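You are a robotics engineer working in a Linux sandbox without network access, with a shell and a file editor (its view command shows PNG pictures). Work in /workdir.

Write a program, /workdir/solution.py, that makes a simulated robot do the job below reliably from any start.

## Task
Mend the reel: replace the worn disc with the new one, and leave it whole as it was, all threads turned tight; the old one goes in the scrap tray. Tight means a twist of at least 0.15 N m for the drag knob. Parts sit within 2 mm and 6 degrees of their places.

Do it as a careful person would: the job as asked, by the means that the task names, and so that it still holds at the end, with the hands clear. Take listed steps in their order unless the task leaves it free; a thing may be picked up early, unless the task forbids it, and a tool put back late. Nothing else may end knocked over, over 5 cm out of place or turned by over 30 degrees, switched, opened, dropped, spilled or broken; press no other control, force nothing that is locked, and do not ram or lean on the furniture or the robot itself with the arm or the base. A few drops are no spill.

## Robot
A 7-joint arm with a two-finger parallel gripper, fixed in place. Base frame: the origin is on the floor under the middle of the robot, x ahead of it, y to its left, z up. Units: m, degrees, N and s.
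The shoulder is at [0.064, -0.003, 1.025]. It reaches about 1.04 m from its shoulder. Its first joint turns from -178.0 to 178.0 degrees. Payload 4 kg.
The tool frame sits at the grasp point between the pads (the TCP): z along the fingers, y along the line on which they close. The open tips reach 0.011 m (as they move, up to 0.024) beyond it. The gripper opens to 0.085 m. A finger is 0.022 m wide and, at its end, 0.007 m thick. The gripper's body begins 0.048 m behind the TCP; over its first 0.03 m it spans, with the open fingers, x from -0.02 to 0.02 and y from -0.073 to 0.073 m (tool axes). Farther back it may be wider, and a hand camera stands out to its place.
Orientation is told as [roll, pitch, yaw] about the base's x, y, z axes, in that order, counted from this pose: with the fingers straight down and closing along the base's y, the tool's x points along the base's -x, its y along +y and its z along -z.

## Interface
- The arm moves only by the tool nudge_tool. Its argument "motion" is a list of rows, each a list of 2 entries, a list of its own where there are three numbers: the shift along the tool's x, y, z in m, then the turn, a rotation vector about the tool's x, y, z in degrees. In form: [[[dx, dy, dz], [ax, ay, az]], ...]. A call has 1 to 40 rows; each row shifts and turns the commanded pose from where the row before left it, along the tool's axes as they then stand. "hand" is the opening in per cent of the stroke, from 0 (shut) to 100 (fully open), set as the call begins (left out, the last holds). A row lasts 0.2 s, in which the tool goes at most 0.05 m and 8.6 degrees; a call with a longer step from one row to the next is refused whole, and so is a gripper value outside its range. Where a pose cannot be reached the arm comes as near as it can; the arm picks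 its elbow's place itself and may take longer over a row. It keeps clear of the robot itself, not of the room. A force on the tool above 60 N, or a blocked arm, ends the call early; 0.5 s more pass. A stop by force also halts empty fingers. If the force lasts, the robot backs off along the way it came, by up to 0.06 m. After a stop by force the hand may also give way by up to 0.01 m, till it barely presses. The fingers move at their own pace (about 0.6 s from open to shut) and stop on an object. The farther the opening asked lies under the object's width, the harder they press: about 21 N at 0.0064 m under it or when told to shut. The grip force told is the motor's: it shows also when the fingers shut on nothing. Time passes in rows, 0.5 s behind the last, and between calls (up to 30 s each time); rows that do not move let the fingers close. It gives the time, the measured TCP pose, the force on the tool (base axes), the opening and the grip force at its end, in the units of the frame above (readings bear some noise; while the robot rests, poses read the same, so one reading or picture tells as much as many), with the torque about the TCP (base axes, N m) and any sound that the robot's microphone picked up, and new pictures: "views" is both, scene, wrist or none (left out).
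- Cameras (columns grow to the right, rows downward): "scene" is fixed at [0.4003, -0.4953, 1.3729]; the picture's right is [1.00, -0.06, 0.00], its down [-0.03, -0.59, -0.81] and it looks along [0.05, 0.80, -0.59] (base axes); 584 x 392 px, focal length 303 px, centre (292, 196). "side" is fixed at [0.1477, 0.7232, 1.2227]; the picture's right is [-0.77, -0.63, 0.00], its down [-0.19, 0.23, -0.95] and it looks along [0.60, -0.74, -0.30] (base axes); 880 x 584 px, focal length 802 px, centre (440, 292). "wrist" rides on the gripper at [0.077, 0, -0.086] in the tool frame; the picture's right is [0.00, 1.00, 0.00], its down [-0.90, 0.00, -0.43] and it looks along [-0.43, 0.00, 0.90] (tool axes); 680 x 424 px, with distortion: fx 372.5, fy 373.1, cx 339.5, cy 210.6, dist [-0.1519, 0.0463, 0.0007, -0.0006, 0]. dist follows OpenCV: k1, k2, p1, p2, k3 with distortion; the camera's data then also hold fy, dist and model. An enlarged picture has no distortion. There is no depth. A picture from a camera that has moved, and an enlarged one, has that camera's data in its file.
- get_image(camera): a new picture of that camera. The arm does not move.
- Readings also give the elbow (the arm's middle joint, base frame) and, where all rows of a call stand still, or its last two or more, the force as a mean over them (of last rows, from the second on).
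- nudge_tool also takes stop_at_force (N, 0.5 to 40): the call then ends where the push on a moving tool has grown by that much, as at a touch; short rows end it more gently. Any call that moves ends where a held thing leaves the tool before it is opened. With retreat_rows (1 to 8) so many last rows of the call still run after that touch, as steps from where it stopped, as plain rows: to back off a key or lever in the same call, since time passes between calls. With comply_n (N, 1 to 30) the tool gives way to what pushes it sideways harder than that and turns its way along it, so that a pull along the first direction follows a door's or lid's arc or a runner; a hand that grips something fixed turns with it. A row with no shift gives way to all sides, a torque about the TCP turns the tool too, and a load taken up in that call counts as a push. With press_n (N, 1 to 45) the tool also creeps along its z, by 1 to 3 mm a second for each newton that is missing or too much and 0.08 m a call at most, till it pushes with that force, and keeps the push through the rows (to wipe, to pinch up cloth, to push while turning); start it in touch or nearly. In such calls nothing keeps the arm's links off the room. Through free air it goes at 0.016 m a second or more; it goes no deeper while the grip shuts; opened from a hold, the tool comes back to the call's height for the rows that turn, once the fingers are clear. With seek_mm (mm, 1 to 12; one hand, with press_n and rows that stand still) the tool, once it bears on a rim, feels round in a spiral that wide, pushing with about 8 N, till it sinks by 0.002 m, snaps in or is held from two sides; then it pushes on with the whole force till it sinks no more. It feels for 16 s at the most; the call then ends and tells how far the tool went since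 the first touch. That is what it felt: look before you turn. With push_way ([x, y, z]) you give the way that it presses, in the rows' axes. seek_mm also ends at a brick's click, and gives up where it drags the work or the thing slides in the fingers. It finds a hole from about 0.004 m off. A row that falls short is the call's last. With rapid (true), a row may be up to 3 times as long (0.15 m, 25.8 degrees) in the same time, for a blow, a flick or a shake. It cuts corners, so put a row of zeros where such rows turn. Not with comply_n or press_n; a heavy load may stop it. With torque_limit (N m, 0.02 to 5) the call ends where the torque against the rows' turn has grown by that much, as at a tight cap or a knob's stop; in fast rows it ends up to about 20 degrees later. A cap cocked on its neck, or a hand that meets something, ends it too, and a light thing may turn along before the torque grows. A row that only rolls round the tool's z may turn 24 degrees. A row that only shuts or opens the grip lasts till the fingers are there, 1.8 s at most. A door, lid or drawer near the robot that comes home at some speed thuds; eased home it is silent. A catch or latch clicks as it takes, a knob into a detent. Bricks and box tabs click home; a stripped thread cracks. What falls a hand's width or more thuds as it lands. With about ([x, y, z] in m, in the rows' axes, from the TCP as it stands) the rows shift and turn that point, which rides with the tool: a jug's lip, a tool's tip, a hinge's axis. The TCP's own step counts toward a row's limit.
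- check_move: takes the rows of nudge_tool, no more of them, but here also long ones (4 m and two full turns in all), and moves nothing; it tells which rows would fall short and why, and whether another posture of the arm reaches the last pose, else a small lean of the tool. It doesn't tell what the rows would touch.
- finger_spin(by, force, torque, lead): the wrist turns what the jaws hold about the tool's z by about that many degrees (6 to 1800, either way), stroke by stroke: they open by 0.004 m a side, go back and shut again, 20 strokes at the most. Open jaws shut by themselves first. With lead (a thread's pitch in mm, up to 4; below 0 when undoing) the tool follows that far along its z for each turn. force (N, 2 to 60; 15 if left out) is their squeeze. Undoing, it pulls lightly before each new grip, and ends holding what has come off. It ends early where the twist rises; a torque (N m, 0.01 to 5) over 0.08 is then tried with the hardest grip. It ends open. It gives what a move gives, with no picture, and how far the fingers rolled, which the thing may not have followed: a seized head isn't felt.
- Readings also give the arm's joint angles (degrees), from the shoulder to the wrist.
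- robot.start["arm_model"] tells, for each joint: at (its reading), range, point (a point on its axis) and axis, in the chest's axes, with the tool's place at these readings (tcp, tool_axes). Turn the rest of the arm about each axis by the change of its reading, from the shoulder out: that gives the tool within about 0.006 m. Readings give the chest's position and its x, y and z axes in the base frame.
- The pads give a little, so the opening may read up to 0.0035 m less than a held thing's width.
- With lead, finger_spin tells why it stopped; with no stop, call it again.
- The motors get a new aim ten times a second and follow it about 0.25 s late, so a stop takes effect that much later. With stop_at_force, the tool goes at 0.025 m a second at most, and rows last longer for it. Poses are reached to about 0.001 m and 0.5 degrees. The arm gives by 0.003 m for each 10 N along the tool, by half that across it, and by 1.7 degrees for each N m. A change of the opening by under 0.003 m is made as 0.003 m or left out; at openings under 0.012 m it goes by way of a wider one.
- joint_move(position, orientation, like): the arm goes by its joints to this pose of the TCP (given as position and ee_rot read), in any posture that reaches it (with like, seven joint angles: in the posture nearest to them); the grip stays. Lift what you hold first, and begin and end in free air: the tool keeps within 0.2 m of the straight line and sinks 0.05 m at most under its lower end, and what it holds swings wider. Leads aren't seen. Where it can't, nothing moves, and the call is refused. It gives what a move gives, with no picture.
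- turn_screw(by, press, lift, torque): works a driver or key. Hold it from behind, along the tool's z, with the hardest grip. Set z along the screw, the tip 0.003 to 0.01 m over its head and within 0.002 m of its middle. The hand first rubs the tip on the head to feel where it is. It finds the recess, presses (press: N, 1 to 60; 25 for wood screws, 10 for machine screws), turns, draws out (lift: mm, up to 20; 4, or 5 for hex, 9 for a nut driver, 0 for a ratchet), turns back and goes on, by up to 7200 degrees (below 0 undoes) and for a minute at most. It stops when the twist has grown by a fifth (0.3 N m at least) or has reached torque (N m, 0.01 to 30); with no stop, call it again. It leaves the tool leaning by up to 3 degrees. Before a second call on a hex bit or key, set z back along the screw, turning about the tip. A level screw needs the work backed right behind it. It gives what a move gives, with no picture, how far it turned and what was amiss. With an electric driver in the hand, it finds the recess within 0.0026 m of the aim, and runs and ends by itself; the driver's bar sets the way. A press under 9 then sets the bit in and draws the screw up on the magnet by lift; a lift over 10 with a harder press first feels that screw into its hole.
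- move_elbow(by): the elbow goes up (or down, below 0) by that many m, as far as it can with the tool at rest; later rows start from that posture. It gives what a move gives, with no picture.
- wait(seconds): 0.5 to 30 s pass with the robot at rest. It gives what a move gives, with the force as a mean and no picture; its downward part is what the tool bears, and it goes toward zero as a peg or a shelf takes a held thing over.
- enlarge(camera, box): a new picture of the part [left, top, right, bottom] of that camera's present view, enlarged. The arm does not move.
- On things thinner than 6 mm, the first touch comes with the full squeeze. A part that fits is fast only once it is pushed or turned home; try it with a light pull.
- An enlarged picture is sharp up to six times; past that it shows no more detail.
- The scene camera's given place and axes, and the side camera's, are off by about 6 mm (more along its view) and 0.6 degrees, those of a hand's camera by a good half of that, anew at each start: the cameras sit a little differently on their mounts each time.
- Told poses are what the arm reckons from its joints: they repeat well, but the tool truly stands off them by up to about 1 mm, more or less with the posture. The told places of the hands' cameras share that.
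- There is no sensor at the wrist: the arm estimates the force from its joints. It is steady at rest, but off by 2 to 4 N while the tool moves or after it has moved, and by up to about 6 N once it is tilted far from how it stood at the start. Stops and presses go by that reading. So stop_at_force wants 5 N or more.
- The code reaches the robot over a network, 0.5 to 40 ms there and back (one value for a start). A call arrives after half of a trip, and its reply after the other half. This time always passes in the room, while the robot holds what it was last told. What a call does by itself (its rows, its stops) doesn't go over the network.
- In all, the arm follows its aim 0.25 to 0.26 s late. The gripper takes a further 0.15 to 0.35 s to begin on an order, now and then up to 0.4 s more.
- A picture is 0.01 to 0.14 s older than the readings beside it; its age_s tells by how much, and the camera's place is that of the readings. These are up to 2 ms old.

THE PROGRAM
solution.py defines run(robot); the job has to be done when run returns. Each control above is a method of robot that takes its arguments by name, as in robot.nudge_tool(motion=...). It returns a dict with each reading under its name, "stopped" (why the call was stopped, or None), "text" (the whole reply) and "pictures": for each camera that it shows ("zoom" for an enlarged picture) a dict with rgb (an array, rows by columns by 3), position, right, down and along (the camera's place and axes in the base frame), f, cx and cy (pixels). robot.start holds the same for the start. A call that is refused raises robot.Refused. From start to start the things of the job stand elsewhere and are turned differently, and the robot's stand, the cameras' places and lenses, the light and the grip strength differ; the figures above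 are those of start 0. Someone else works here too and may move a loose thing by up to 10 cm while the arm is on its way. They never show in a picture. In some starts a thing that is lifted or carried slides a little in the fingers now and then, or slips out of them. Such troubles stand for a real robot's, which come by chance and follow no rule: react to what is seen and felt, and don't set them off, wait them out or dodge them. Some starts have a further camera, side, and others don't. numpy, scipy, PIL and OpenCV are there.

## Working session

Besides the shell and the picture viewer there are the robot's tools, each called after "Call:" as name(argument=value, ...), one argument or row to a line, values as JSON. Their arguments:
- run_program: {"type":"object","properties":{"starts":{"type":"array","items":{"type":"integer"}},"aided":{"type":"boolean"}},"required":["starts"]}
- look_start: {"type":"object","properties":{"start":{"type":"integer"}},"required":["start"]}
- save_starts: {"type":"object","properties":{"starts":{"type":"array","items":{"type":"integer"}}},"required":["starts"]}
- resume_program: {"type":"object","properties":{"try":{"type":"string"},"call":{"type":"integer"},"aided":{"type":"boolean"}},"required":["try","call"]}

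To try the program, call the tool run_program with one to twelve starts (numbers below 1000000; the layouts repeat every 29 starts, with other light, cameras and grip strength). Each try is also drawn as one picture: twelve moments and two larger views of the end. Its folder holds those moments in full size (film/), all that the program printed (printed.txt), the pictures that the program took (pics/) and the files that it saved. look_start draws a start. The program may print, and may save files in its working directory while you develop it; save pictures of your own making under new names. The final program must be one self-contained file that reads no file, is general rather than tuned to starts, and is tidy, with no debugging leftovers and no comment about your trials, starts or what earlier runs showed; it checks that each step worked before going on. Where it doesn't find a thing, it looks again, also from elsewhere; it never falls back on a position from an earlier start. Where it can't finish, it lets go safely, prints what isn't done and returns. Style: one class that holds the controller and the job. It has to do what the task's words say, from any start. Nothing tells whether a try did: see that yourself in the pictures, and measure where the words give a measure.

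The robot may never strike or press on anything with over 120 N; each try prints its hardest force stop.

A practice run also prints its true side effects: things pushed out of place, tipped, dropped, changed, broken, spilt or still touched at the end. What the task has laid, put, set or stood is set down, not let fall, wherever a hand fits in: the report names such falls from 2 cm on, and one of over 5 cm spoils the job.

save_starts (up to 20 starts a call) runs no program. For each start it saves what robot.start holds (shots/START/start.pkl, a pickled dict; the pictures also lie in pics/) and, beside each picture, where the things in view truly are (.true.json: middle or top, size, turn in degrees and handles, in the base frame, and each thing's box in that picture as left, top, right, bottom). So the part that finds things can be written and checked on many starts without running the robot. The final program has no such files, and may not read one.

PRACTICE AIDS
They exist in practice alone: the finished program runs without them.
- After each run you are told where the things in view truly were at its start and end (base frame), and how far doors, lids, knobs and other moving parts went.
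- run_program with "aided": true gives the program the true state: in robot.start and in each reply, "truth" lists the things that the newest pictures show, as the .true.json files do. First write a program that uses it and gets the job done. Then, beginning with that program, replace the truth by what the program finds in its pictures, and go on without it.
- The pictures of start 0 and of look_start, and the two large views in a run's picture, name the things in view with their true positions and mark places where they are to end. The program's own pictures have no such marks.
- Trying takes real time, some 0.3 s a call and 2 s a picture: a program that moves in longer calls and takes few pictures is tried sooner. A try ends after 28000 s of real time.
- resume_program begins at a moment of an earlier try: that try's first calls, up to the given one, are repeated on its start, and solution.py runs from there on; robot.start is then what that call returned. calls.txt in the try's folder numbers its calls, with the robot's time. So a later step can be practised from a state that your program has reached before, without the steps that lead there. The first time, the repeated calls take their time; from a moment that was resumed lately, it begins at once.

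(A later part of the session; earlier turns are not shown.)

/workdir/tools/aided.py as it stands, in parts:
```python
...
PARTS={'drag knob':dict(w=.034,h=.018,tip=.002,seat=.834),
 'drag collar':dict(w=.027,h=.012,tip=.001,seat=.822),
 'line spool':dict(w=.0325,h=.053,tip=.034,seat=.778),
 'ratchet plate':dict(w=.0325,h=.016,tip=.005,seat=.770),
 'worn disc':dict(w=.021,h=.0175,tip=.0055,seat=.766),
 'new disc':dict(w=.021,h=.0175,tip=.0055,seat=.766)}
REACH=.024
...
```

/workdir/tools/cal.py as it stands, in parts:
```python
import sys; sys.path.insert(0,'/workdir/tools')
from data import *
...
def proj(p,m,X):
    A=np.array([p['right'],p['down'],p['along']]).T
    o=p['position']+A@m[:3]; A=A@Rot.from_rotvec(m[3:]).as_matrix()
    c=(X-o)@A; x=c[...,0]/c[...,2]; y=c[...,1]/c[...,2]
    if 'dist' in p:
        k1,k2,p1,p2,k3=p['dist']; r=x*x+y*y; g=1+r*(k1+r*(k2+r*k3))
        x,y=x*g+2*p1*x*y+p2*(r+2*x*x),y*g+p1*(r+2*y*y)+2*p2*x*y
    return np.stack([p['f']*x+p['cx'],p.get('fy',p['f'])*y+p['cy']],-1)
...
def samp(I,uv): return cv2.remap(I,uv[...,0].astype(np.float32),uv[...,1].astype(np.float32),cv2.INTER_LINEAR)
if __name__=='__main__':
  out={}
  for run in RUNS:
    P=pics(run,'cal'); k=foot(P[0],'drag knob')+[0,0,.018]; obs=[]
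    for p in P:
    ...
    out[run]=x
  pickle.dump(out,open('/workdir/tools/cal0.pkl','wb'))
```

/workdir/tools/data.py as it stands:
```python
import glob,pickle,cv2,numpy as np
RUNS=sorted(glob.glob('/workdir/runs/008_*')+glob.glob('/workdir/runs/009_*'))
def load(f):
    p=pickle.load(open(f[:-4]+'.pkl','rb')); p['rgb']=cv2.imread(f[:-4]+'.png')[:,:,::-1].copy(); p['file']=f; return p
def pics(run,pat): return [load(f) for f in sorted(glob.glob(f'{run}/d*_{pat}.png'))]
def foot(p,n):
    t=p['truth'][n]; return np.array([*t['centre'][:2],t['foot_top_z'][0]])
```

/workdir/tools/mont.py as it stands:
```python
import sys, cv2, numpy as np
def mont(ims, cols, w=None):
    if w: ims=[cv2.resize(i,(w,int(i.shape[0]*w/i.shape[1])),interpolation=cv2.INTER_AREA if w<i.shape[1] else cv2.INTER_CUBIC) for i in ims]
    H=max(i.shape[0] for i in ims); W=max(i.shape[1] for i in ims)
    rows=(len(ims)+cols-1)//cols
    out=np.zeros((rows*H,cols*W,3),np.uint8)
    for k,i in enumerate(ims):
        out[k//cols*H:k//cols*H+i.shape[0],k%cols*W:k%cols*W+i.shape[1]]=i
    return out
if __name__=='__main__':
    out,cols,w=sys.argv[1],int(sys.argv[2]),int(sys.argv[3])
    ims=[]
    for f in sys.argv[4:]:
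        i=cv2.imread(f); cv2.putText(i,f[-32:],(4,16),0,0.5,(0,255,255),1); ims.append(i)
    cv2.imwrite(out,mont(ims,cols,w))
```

View /workdir/view/a.png

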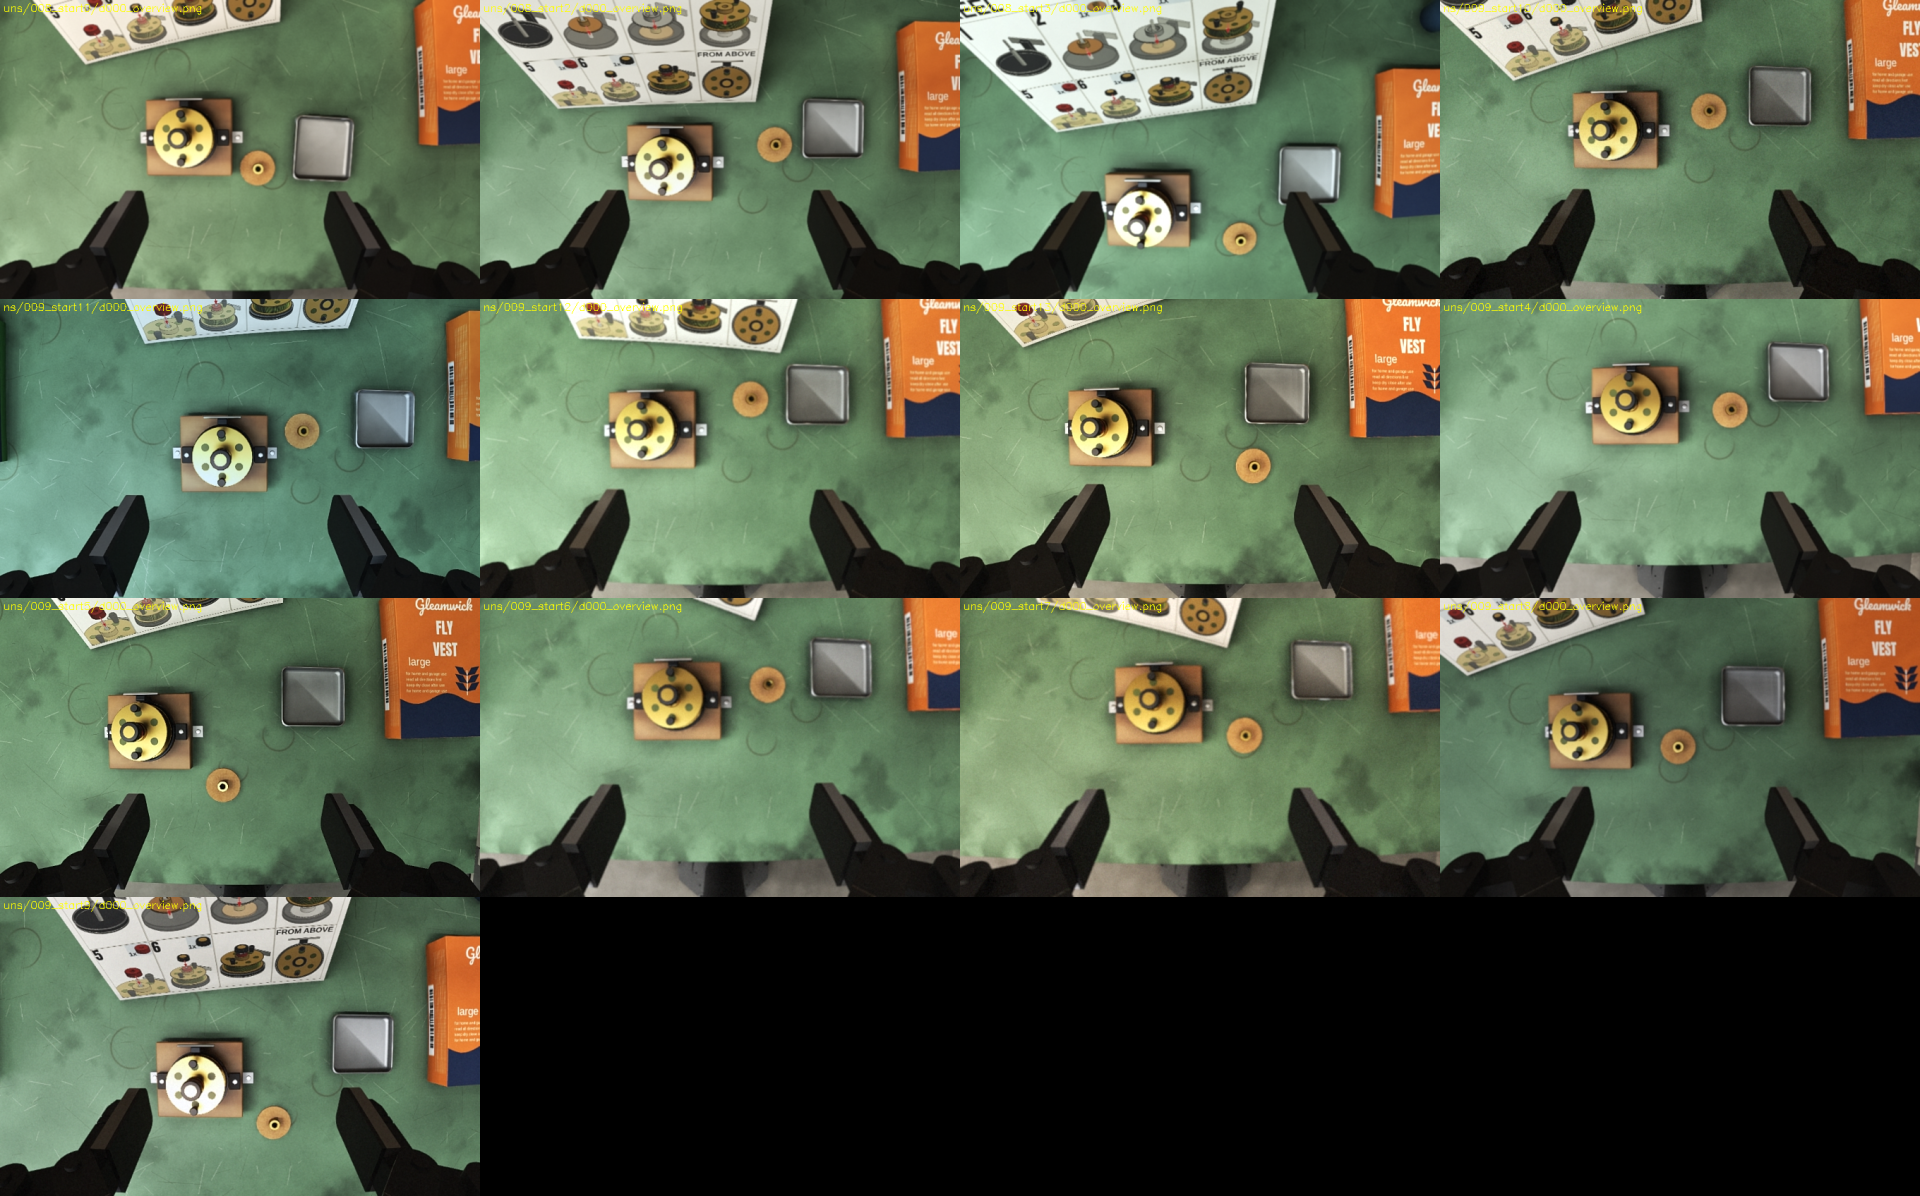

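```bash
mkdir -p /workdir/dev; cd /workdir; cat > dev/geo.py <<'E'
import sys; sys.path.insert(0,'/workdir/tools')
from data import *
from cal import proj, samp
from scipy.optimize import minimize
M=pickle.load(open('/workdir/tools/cal0.pkl','rb'))
a=np.linspace(0,2*np.pi,120,endpoint=False); ring=np.stack([np.cos(a),np.sin(a),0*a],1)
def field(rgb,s=1.0,eps=.02):
    L=cv2.GaussianBlur(np.log(rgb.astype(np.float32)+15),(0,0),s)
    gx=cv2.Sobel(L,-1,1,0)/8; gy=cv2.Sobel(L,-1,0,1)/8
    xx,yy,xy=(gx*gx).sum(2),(gy*gy).sum(2),(gx*gy).sum(2)
    tr=xx+yy
    return np.dstack([xx-yy,2*xy])/(0.5*tr+cv2.GaussianBlur(tr,(0,0),4)+eps**2)[...,None]
def sc(p,m,D,X):
    u=proj(p,m,X); t=np.roll(u,-1,-2)-np.roll(u,1,-2); n2=(t*t).sum(-1)
    d=samp(D,u.reshape(-1,u.shape[-2],2)).reshape(*u.shape[:-1],2)
    return -(d[...,0]*(t[...,0]**2-t[...,1]**2)+d[...,1]*2*t[...,0]*t[...,1])/n2
G={'new disc':[(.034,.004),(.0105,.0175),(.0055,.0175)],'ratchet plate':[(.0165,.016),(.011,.016)],'line spool':[(.0505,.033),(.0165,.044),(.0055,.044)],'drag collar':[(.0135,.012),(.0035,.012)],'drag knob':[(.01025,.018)],'worn disc':[(.034,.004),(.0105,.0175),(.0055,.0175)]}
if __name__=='__main__':
  ims=[]
  for n,C in G.items():
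    rs=np.arange(.002,.056,.0001); hs=np.arange(-.003,.050,.0002); acc=0; k=0
    for run in RUNS:
        if run.endswith('start9'): continue
        m=M[run][:6]
        for p in pics(run,'nearz_'+n.replace(' ','_'))[:1]:
            if p['truth'][n]['tilt']>1: continue
            f=foot(p,n); D=field(p['rgb']); X=np.array([r*ring+[0,0,h] for r,h in C])
            best=None
            for s in (4,1.5):
                Db=cv2.GaussianBlur(D,(0,0),s)
                o=minimize(lambda x:-sc(p,m,Db,f+X+[x[0]*1e-3,x[1]*1e-3,0]).mean(),[0,0] if best is None else best,method='Nelder-Mead',options=dict(initial_simplex=np.array([[0,0],[1,0],[0,1.]])*s/3+(0 if best is None else best)))
                best=o.x
            f=f+[best[0]*1e-3,best[1]*1e-3,0]
            A=np.array([sc(p,m,D,f+rs[:,None,None]*ring+[0,0,h]).mean(-1) for h in hs]); acc=acc+A; k+=1
            print(n,run[-7:],np.round(best,2),round(-o.fun,2),end=' | ')
    if not k: continue
    acc/=k; print()
    mx=cv2.dilate(acc.astype(np.float32),np.ones((9,5)))
    pk=sorted([(acc[i,j],rs[j],hs[i]) for i,j in zip(*np.nonzero((acc.astype(np.float32)==mx)&(acc>.15)))],reverse=True)
    print('   ',[(round(v,2),round(r*1e3,1),round(h*1e3,1)) for v,r,h in np.array(pk).tolist()])
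    ims.append(cv2.applyColorMap(np.clip(acc[::-1]*300,0,255).astype(np.uint8),cv2.COLORMAP_JET))
  cv2.imwrite('/workdir/view/a.png',np.vstack([cv2.resize(i,None,fx=2,fy=1) for i in ims]))
E
time python3 dev/geo.py
```

```text
new disc _start0 [ 0.96 -0.85] 0.41 | new disc _start2 [-2.13 -1.51] 0.39 | new disc _start3 [ 0.82 -0.74] 0.41 | new disc start10 [ 0.43 -0.43] 0.42 | new disc start11 [ 1.32 -0.03] 0.41 | new disc start12 [0.39 0.75] 0.42 | new disc start13 [0.53 0.41] 0.39 | new disc _start4 [-1.14 -0.02] 0.4 | new disc _start5 [0.94 0.31] 0.41 | new disc _start7 [-0.02 -1.49] 0.44 | new disc _start8 [ 0.82 -0.37] 0.41 | 
    [(0.9, 5.4, 17.2), (0.87, 10.3, 18.2), (0.83, 6.2, 18.6), (0.79, 35.5, 5.0), (0.45, 2.8, 11.2), (0.44, 11.2, 6.6), (0.41, 7.9, 22.6), (0.37, 8.7, 14.2), (0.35, 7.9, 12.6), (0.35, 11.8, 8.4), (0.34, 13.6, 12.6), (0.33, 5.2, 6.4), (0.32, 4.0, 22.8), (0.31, 3.7, 23.2), (0.3, 3.0, 21.8), (0.28, 12.6, 14.2), (0.26, 14.7, 10.8), (0.25, 15.3, 9.8), (0.24, 2.6, 0.8), (0.24, 13.0, 6.4), (0.24, 8.8, -0.8), (0.24, 15.8, 8.8), (0.23, 9.6, -2.2), (0.22, 14.6, 3.6), (0.22, 2.0, 32.4), (0.22, 13.0, 3.6), (0.2, 2.0, 23.6), (0.2, 13.9, 1.8), (0.2, 14.4, 1.0), (0.19, 5.9, 26.0), (0.17, 37.6, 4.8), (0.17, 2.6, 31.4), (0.16, 28.8, 14.8), (0.16, 28.1, 15.8), (0.15, 16.7, -0.2)]
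ratchet plate _start0 [ 1.25 -1.59] 0.49 | ratchet plate _start2 [-0.98 -2.23] 0.5 | ratchet plate _start3 [-0.57 -0.95] 0.52 | ratchet plate start10 [-0.14 -0.02] 0.48 | ratchet plate start11 [ 0.47 -0.02] 0.45 | ratchet plate start12 [-0.41  0.14] 0.52 | ratchet plate start13 [-0.42  0.28] 0.5 | ratchet plate _start4 [-0.4   0.27] 0.54 | ratchet plate _start5 [ 0.35 -0.87] 0.5 | ratchet plate _start8 [-0.16 -0.51] 0.51 | 
    [(1.0, 11.5, 14.8), (0.84, 12.5, 16.0), (0.82, 17.1, 15.2), (0.8, 16.3, 15.8), (0.64, 11.3, 2.2), (0.55, 11.5, 4.2), (0.49, 17.3, 4.6), (0.44, 9.1, 8.6), (0.42, 11.3, 18.0), (0.42, 8.5, 7.4), (0.41, 9.8, 7.4), (0.36, 9.5, 5.6), (0.36, 15.5, 11.0), (0.34, 14.8, 9.2), (0.33, 6.7, 3.4), (0.33, 14.1, 10.4), (0.31, 18.0, 6.6), (0.31, 14.8, 12.0), (0.29, 7.9, 10.6), (0.28, 13.9, 20.6), (0.28, 8.3, 10.0), (0.26, 7.4, 9.4), (0.26, 14.0, -3.0), (0.26, 15.0, -2.2), (0.25, 9.6, -2.0), (0.25, 19.5, 10.4), (0.24, 39.2, 2.6), (0.23, 39.3, 4.4), (0.23, 5.6, 5.4), (0.23, 3.3, 28.6), (0.21, 4.0, 29.8), (0.21, 39.6, 2.0), (0.2, 2.0, 19.0), (0.2, 4.6, 7.0), (0.2, 6.3, 26.2), (0.2, 16.5, 9.2), (0.2, 16.6, 6.2), (0.2, 8.6, -3.0), (0.19, 5.7, 27.2), (0.19, 2.8, 29.2), (0.18, 42.0, 2.6), (0.18, 8.2, 23.0), (0.18, 5.6, 24.8), (0.17, 43.6, -0.2), (0.17, 12.6, 6.4), (0.17, 44.1, -0.8), (0.17, 5.0, 25.8), (0.17, 7.1, 24.8), (0.16, 19.5, 1.2), (0.16, 20.1, 3.2), (0.15, 21.7, 28.8), (0.15, 40.4, 3.0), (0.15, 39.9, 8.0)]
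line spool _start2 [-0.59 -2.83] 0.4 | line spool _start3 [ 0.23 -0.16] 0.41 | line spool start10 [ 0.77 -0.18] 0.37 | line spool start11 [1.09 1.13] 0.4 | line spool start12 [0.5  0.59] 0.39 | line spool start13 [0.39 0.13] 0.38 | line spool _start4 [ 0.5 -0.6] 0.39 | line spool _start5 [0.42 0.01] 0.36 | line spool _start8 [ 1.24 -0.52] 0.4 | 
    [(0.92, 16.4, 45.8), (0.92, 6.2, 45.4), (0.91, 5.5, 43.8), (0.74, 17.0, 44.8), (0.57, 52.0, 33.6), (0.5, 2.9, 37.8), (0.47, 2.5, 37.0), (0.47, 3.4, 38.8), (0.36, 16.8, 33.8), (0.35, 4.1, 49.8), (0.33, 4.1, 40.4), (0.32, 19.0, 40.4), (0.31, 2.7, 49.4), (0.31, 3.0, 48.8), (0.24, 4.5, 33.0), (0.23, 12.6, 33.4), (0.22, 16.7, 25.8), (0.22, 15.4, 28.4), (0.22, 12.0, 31.6), (0.22, 15.9, 27.4), (0.21, 13.0, 14.8), (0.21, 21.5, 36.4), (0.21, 16.1, 24.0), (0.2, 12.1, 34.4), (0.2, 8.7, 23.8), (0.19, 14.6, 38.4), (0.18, 11.2, 8.2), (0.17, 18.2, 48.0), (0.15, 27.0, 34.0), (0.15, 23.0, 33.8), (0.15, 10.3, 5.2)]
drag collar _start2 [-1.08 -1.85] 0.56 | drag collar start10 [1.54 0.25] 0.58 | drag collar start11 [0.5  0.76] 0.65 | drag collar start12 [0.4  0.49] 0.63 | drag collar start13 [ 0.23 -0.61] 0.62 | drag collar _start4 [ 0.14 -0.5 ] 0.62 | drag collar _start5 [ 1.55 -0.82] 0.65 | drag collar _start8 [0.66 0.22] 0.62 | 
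    [(1.01, 13.9, 12.6), (0.92, 3.5, 12.0), (0.81, 4.2, 13.6), (0.75, 13.3, 13.8), (0.45, 13.6, 1.6), (0.39, 16.3, 8.6), (0.32, 12.6, -1.2), (0.29, 10.8, 18.0), (0.29, 10.4, 18.6), (0.28, 9.7, 19.8), (0.28, 8.3, 22.0), (0.27, 17.2, 7.2), (0.25, 11.9, -3.0), (0.22, 4.3, 28.4), (0.21, 10.0, 3.2), (0.2, 9.3, 1.4), (0.19, 5.0, 27.4), (0.17, 19.7, 3.0), (0.16, 3.1, 30.4), (0.16, 14.1, 7.0), (0.15, 2.2, 31.6)]
drag knob _start2 [ 9.01 -8.19] 0.73 | drag knob start10 [ 0.63 -0.46] 0.82 | drag knob start11 [0.07 0.42] 0.62 | drag knob start12 [0.1  0.04] 0.83 | drag knob start13 [-0.56  0.42] 0.71 | drag knob _start4 [-1.43 -0.34] 0.81 | drag knob _start5 [ 0.32 -0.67] 0.66 | drag knob _start8 [-0.31  0.2 ] 0.87 | 
    [(1.25, 10.1, 18.0), (0.85, 16.0, 17.6), (0.62, 15.4, 18.6), (0.55, 17.4, 14.8), (0.34, 12.4, 23.4), (0.34, 17.7, 4.8), (0.33, 13.4, 12.2), (0.33, 17.3, 5.6), (0.33, 17.2, 3.0), (0.26, 18.9, 12.6), (0.26, 19.9, 11.0), (0.26, 7.3, 23.0), (0.25, 15.2, 9.2), (0.25, 11.0, 25.6), (0.25, 10.7, 26.0), (0.24, 6.4, 24.4), (0.23, 2.5, 38.8), (0.23, 5.4, 26.2), (0.23, 20.5, 10.0), (0.21, 21.1, 9.0), (0.21, 19.3, 2.4), (0.21, 13.1, 22.2), (0.21, 13.4, 21.8), (0.2, 4.8, 27.2), (0.2, 20.0, 1.2), (0.2, 20.4, 0.4), (0.19, 18.6, 7.2), (0.19, 2.7, 1.6), (0.19, 2.1, 0.2), (0.19, 8.8, 29.0), (0.19, 17.2, 9.0), (0.19, 8.4, 29.6), (0.18, 22.1, 7.6), (0.18, 7.2, -3.0), (0.18, 18.2, 8.4), (0.18, 3.4, 29.4), (0.18, 3.8, 28.8), (0.17, 2.9, 30.2), (0.17, 8.1, -1.2), (0.17, 22.9, 6.2), (0.17, 21.3, -1.0), (0.17, 3.5, 3.2), (0.17, 8.8, 0.6), (0.17, 2.4, 31.0), (0.16, 9.5, 2.4), (0.15, 21.8, -1.8)]
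real	0m45.181s
user	0m43.673s
sys	0m0.247s
```

```bash
cd /workdir; ls runs/00[89]*/d*lost*png runs/00[89]*/d*gaveup*png | tr '\n' ' '; python3 tools/mont.py view/a.png 3 640 runs/008_start0/d*gaveup*png $(ls runs/009_start7/d*lost_new*png | tail -2) $(ls runs/008_start3/d*lost_line*png | tail -1) runs/009_start5/d*_put_line*.png runs/009_start5/d*mounted_drag_collar.png
```

```text
runs/008_start0/d071_lost_line_spool.png runs/008_start0/d072_lost_side.png runs/008_start0/d073_gaveup.png runs/008_start2/d029_lost_line_spool.png runs/008_start2/d030_lost_side.png runs/008_start2/d094_lost_drag_knob.png runs/008_start2/d095_lost_side.png runs/008_start3/d071_lost_line_spool.png runs/008_start3/d072_lost_side.png runs/008_start3/d076_lost_line_spool.png runs/008_start3/d077_lost_side.png runs/008_start3/d081_lost_line_spool.png runs/008_start3/d082_lost_side.png runs/008_start3/d086_lost_line_spool.png runs/008_start3/d087_lost_side.png runs/008_start3/d088_gaveup.png runs/009_start12/d051_lost_line_spool.png runs/009_start12/d052_lost_line_spool.png runs/009_start12/d053_lost_side.png runs/009_start12/d054_lost_line_spool.png runs/009_start12/d055_lost_line_spool.png runs/009_start7/d039_lost_new_disc.png runs/009_start7/d040_lost_new_disc.png runs/009_start7/d041_lost_side.png runs/009_start7/d042_lost_new_disc.png runs/009_start7/d043_lost_new_disc.png runs/009_start7/d044_gaveup.png runs/009_start9/d045_lost_ratchet_plate.png runs/009_start9/d046_lost_ratchet_plate.png runs/009_start9/d047_lost_side.png runs/009_start9/d048_lost_ratchet_plate.png runs/009_start9/d049_lost_ratchet_plate.png 
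```

View /workdir/view/a.png

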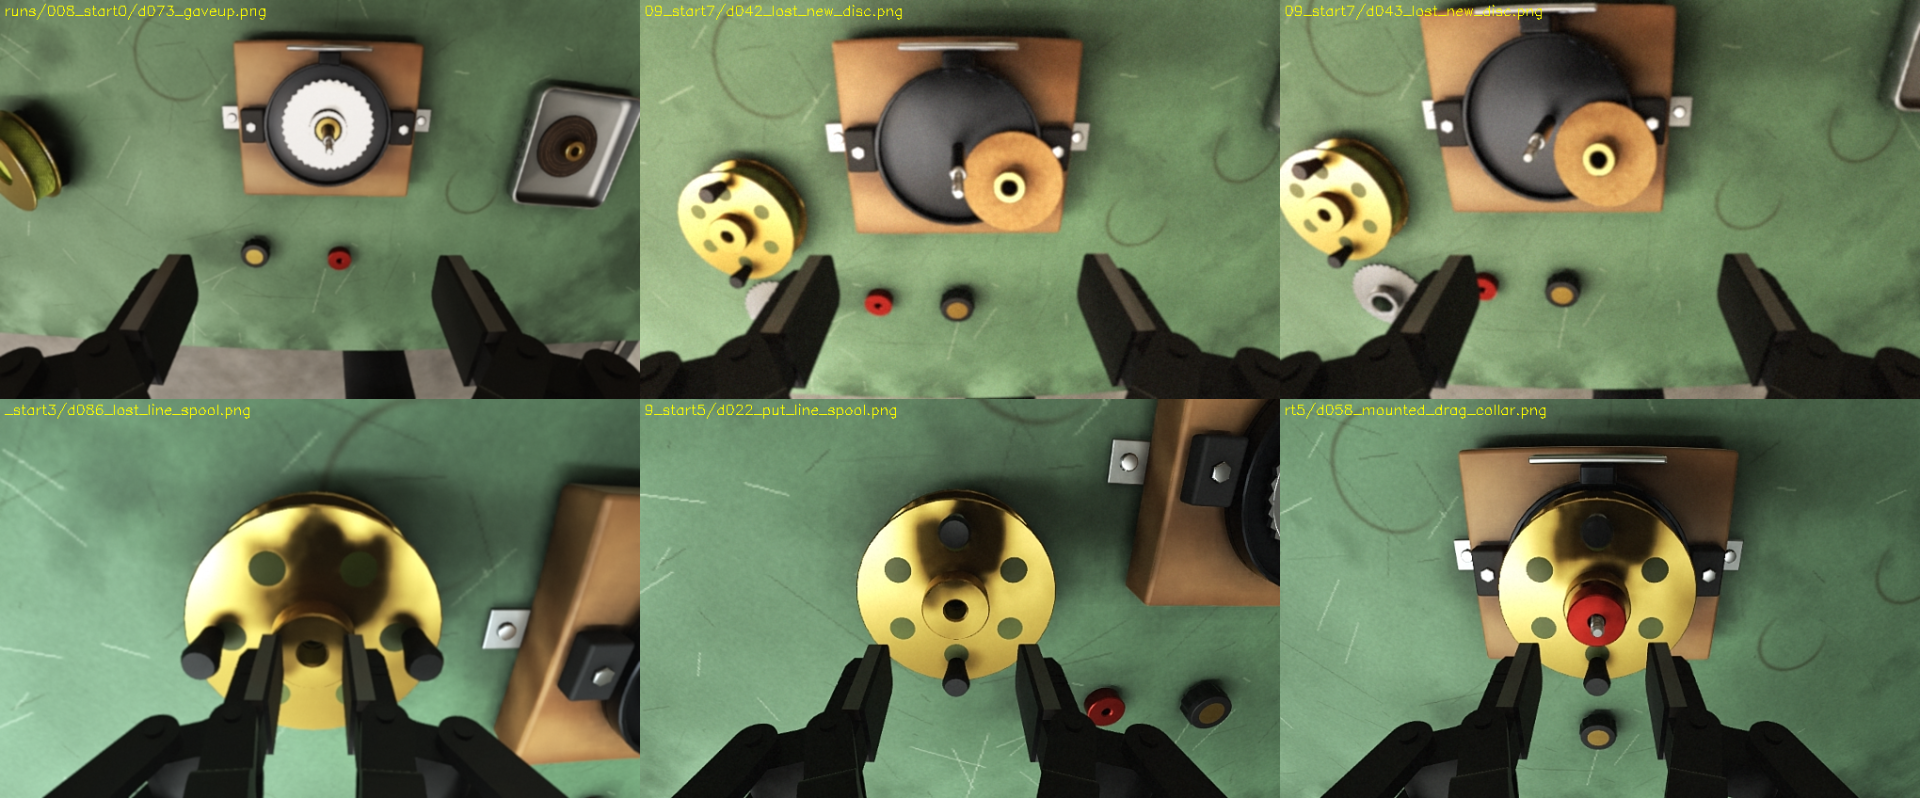

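```bash
cd /workdir; cat > dev/col.py <<'E'
import sys; sys.path.insert(0,'/workdir/tools')
from data import *
from cal import proj, samp
M=pickle.load(open('/workdir/tools/cal0.pkl','rb'))
a=np.linspace(0,2*np.pi,24,endpoint=False); ring=np.stack([np.cos(a),np.sin(a),0*a],1)
F={'cork':('new disc',.026,.005),'dhub':('new disc',.0085,.018),'steel':('ratchet plate',.03,.004),'flange':('line spool',.047,.034),'red':('drag collar',.009,.012),'cap':('drag knob',.005,.018),'black':('drag knob',.0135,.018),'worn':('worn disc',.026,.005)}
S={k:[] for k in list(F)+['mat','tray']}
def lg(rgb): return np.log(cv2.GaussianBlur(rgb.astype(np.float32),(0,0),1)+8)
for run in RUNS:
    o=pics(run,'overview')[0]; w=np.median(lg(o['rgb'])[100:260,50:600].reshape(-1,3),0); print(run[-7:],np.round(np.exp(w)-8), np.round(w-w[1],2))
    m=M[run][:6]
    for p in pics(run,'overview')+pics(run,'cal')+pics(run,'over_*')+pics(run,'near_*'):
        L=lg(p['rgb'])-w; C=np.dstack([L[...,0]-L[...,1],L[...,2]-L[...,1],L[...,1]])
        for k,(n,r,h) in F.items():
            if n in p['truth'] and 'centre' in p['truth'][n] and (p['tag'].endswith(n) or p['tag'] in('overview','cal') and k in('cork','flange','cap','black')):
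                u=proj(p,m,foot(p,n)+r*ring+[0,0,h])
                if (u>0).all() and (u<[680,260 if abs(u[:,0].mean()-340)>100 else 420]).all(): S[k].append(samp(C,u[None])[0])
        if p['tag']=='overview':
            t=p['truth']['scrap tray']; t=np.array(t.get('centre') or t['top']); S['tray'].append(samp(C,proj(p,m,[t[0],t[1],.734]+.04*ring)[None])[0])
        if p['tag'] in('near drag knob','near drag collar'): S['mat'].append(C[60:160:8,250:430:8].reshape(-1,3)); S['mat'].append(C[300:420:8,250:430:8].reshape(-1,3))
im=np.full((800,1000,3),255,np.uint8); cols=dict(cork=(0,100,255),dhub=(0,200,200),steel=(150,150,150),flange=(0,255,255),red=(0,0,255),cap=(255,0,255),black=(0,0,0),worn=(20,60,100),mat=(0,160,0),tray=(255,0,0))
for k,v in S.items():
    v=np.concatenate(v); print(k,len(v),*[np.round(np.percentile(v[:,i],[2,10,50,90,98]),2) for i in range(3)])
    for x in v[::max(1,len(v)//1500)]: cv2.circle(im,(int(200+x[0]*400),int(250-x[1]*400)),1,cols[k],-1)
cv2.imwrite('view/a.png',im)
E
python3 dev/col.py
```

```text
_start0 [109. 125.  89.] [-0.13  0.   -0.32]
_start2 [103. 122.  92.] [-0.16  0.   -0.26]
_start3 [102. 133. 103.] [-0.25  0.   -0.24]
start10 [ 97. 121.  88.] [-0.2   0.   -0.29]
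start11 [ 90. 128. 105.] [-0.32  0.   -0.18]
start12 [118. 143. 104.] [-0.18  0.   -0.3 ]
start13 [112. 132.  92.] [-0.16  0.   -0.33]
_start4 [123. 149. 111.] [-0.19  0.   -0.28]
_start5 [ 89. 113.  84.] [-0.22  0.   -0.27]
_start6 [118. 146. 106.] [-0.2  0.  -0.3]
_start7 [121. 139.  94.] [-0.13  0.   -0.37]
_start8 [76. 95. 73.] [-0.2   0.   -0.24]
_start9 [103. 132. 104.] [-0.23  0.   -0.23]
cork 2136 [0.4  0.42 0.47 0.55 0.57] [-0.26 -0.25 -0.22 -0.19 -0.17] [-0.44 -0.16  0.09  0.22  0.29]
dhub 576 [0.17 0.19 0.29 0.39 0.45] [-0.45 -0.42 -0.24 -0.06  0.07] [-0.22  0.16  0.45  0.63  0.75]
steel 864 [0.13 0.15 0.2  0.25 0.28] [0.12 0.18 0.26 0.3  0.36] [-1.28 -0.63  0.55  0.71  0.88]
flange 3576 [0.13 0.18 0.31 0.46 0.51] [-0.49 -0.46 -0.31  0.21  0.28] [-1.56 -1.08  0.32  0.66  0.77]
red 744 [1.05 1.22 1.43 1.57 1.61] [0.06 0.07 0.11 0.15 0.2 ] [-1.94 -1.53 -0.79 -0.42 -0.29]
cap 2976 [0.13 0.17 0.3  0.47 0.49] [-0.48 -0.45 -0.36  0.1   0.24] [-0.84 -0.7   0.45  0.66  0.77]
black 2976 [0.16 0.19 0.22 0.28 0.32] [-0.09  0.14  0.25  0.28  0.29] [-1.57 -1.36 -0.8  -0.24  0.11]
worn 288 [0.24 0.27 0.3  0.33 0.35] [0.1  0.15 0.18 0.2  0.22] [-0.82 -0.64 -0.33 -0.13 -0.05]
mat 12236 [-0.1  -0.08 -0.05 -0.02  0.  ] [-0.03 -0.01  0.01  0.04  0.06] [-0.68 -0.35  0.08  0.21  0.29]
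tray 312 [0.15 0.16 0.2  0.23 0.24] [0.2  0.21 0.23 0.27 0.28] [-0.55 -0.4  -0.02  0.27  0.37]
```

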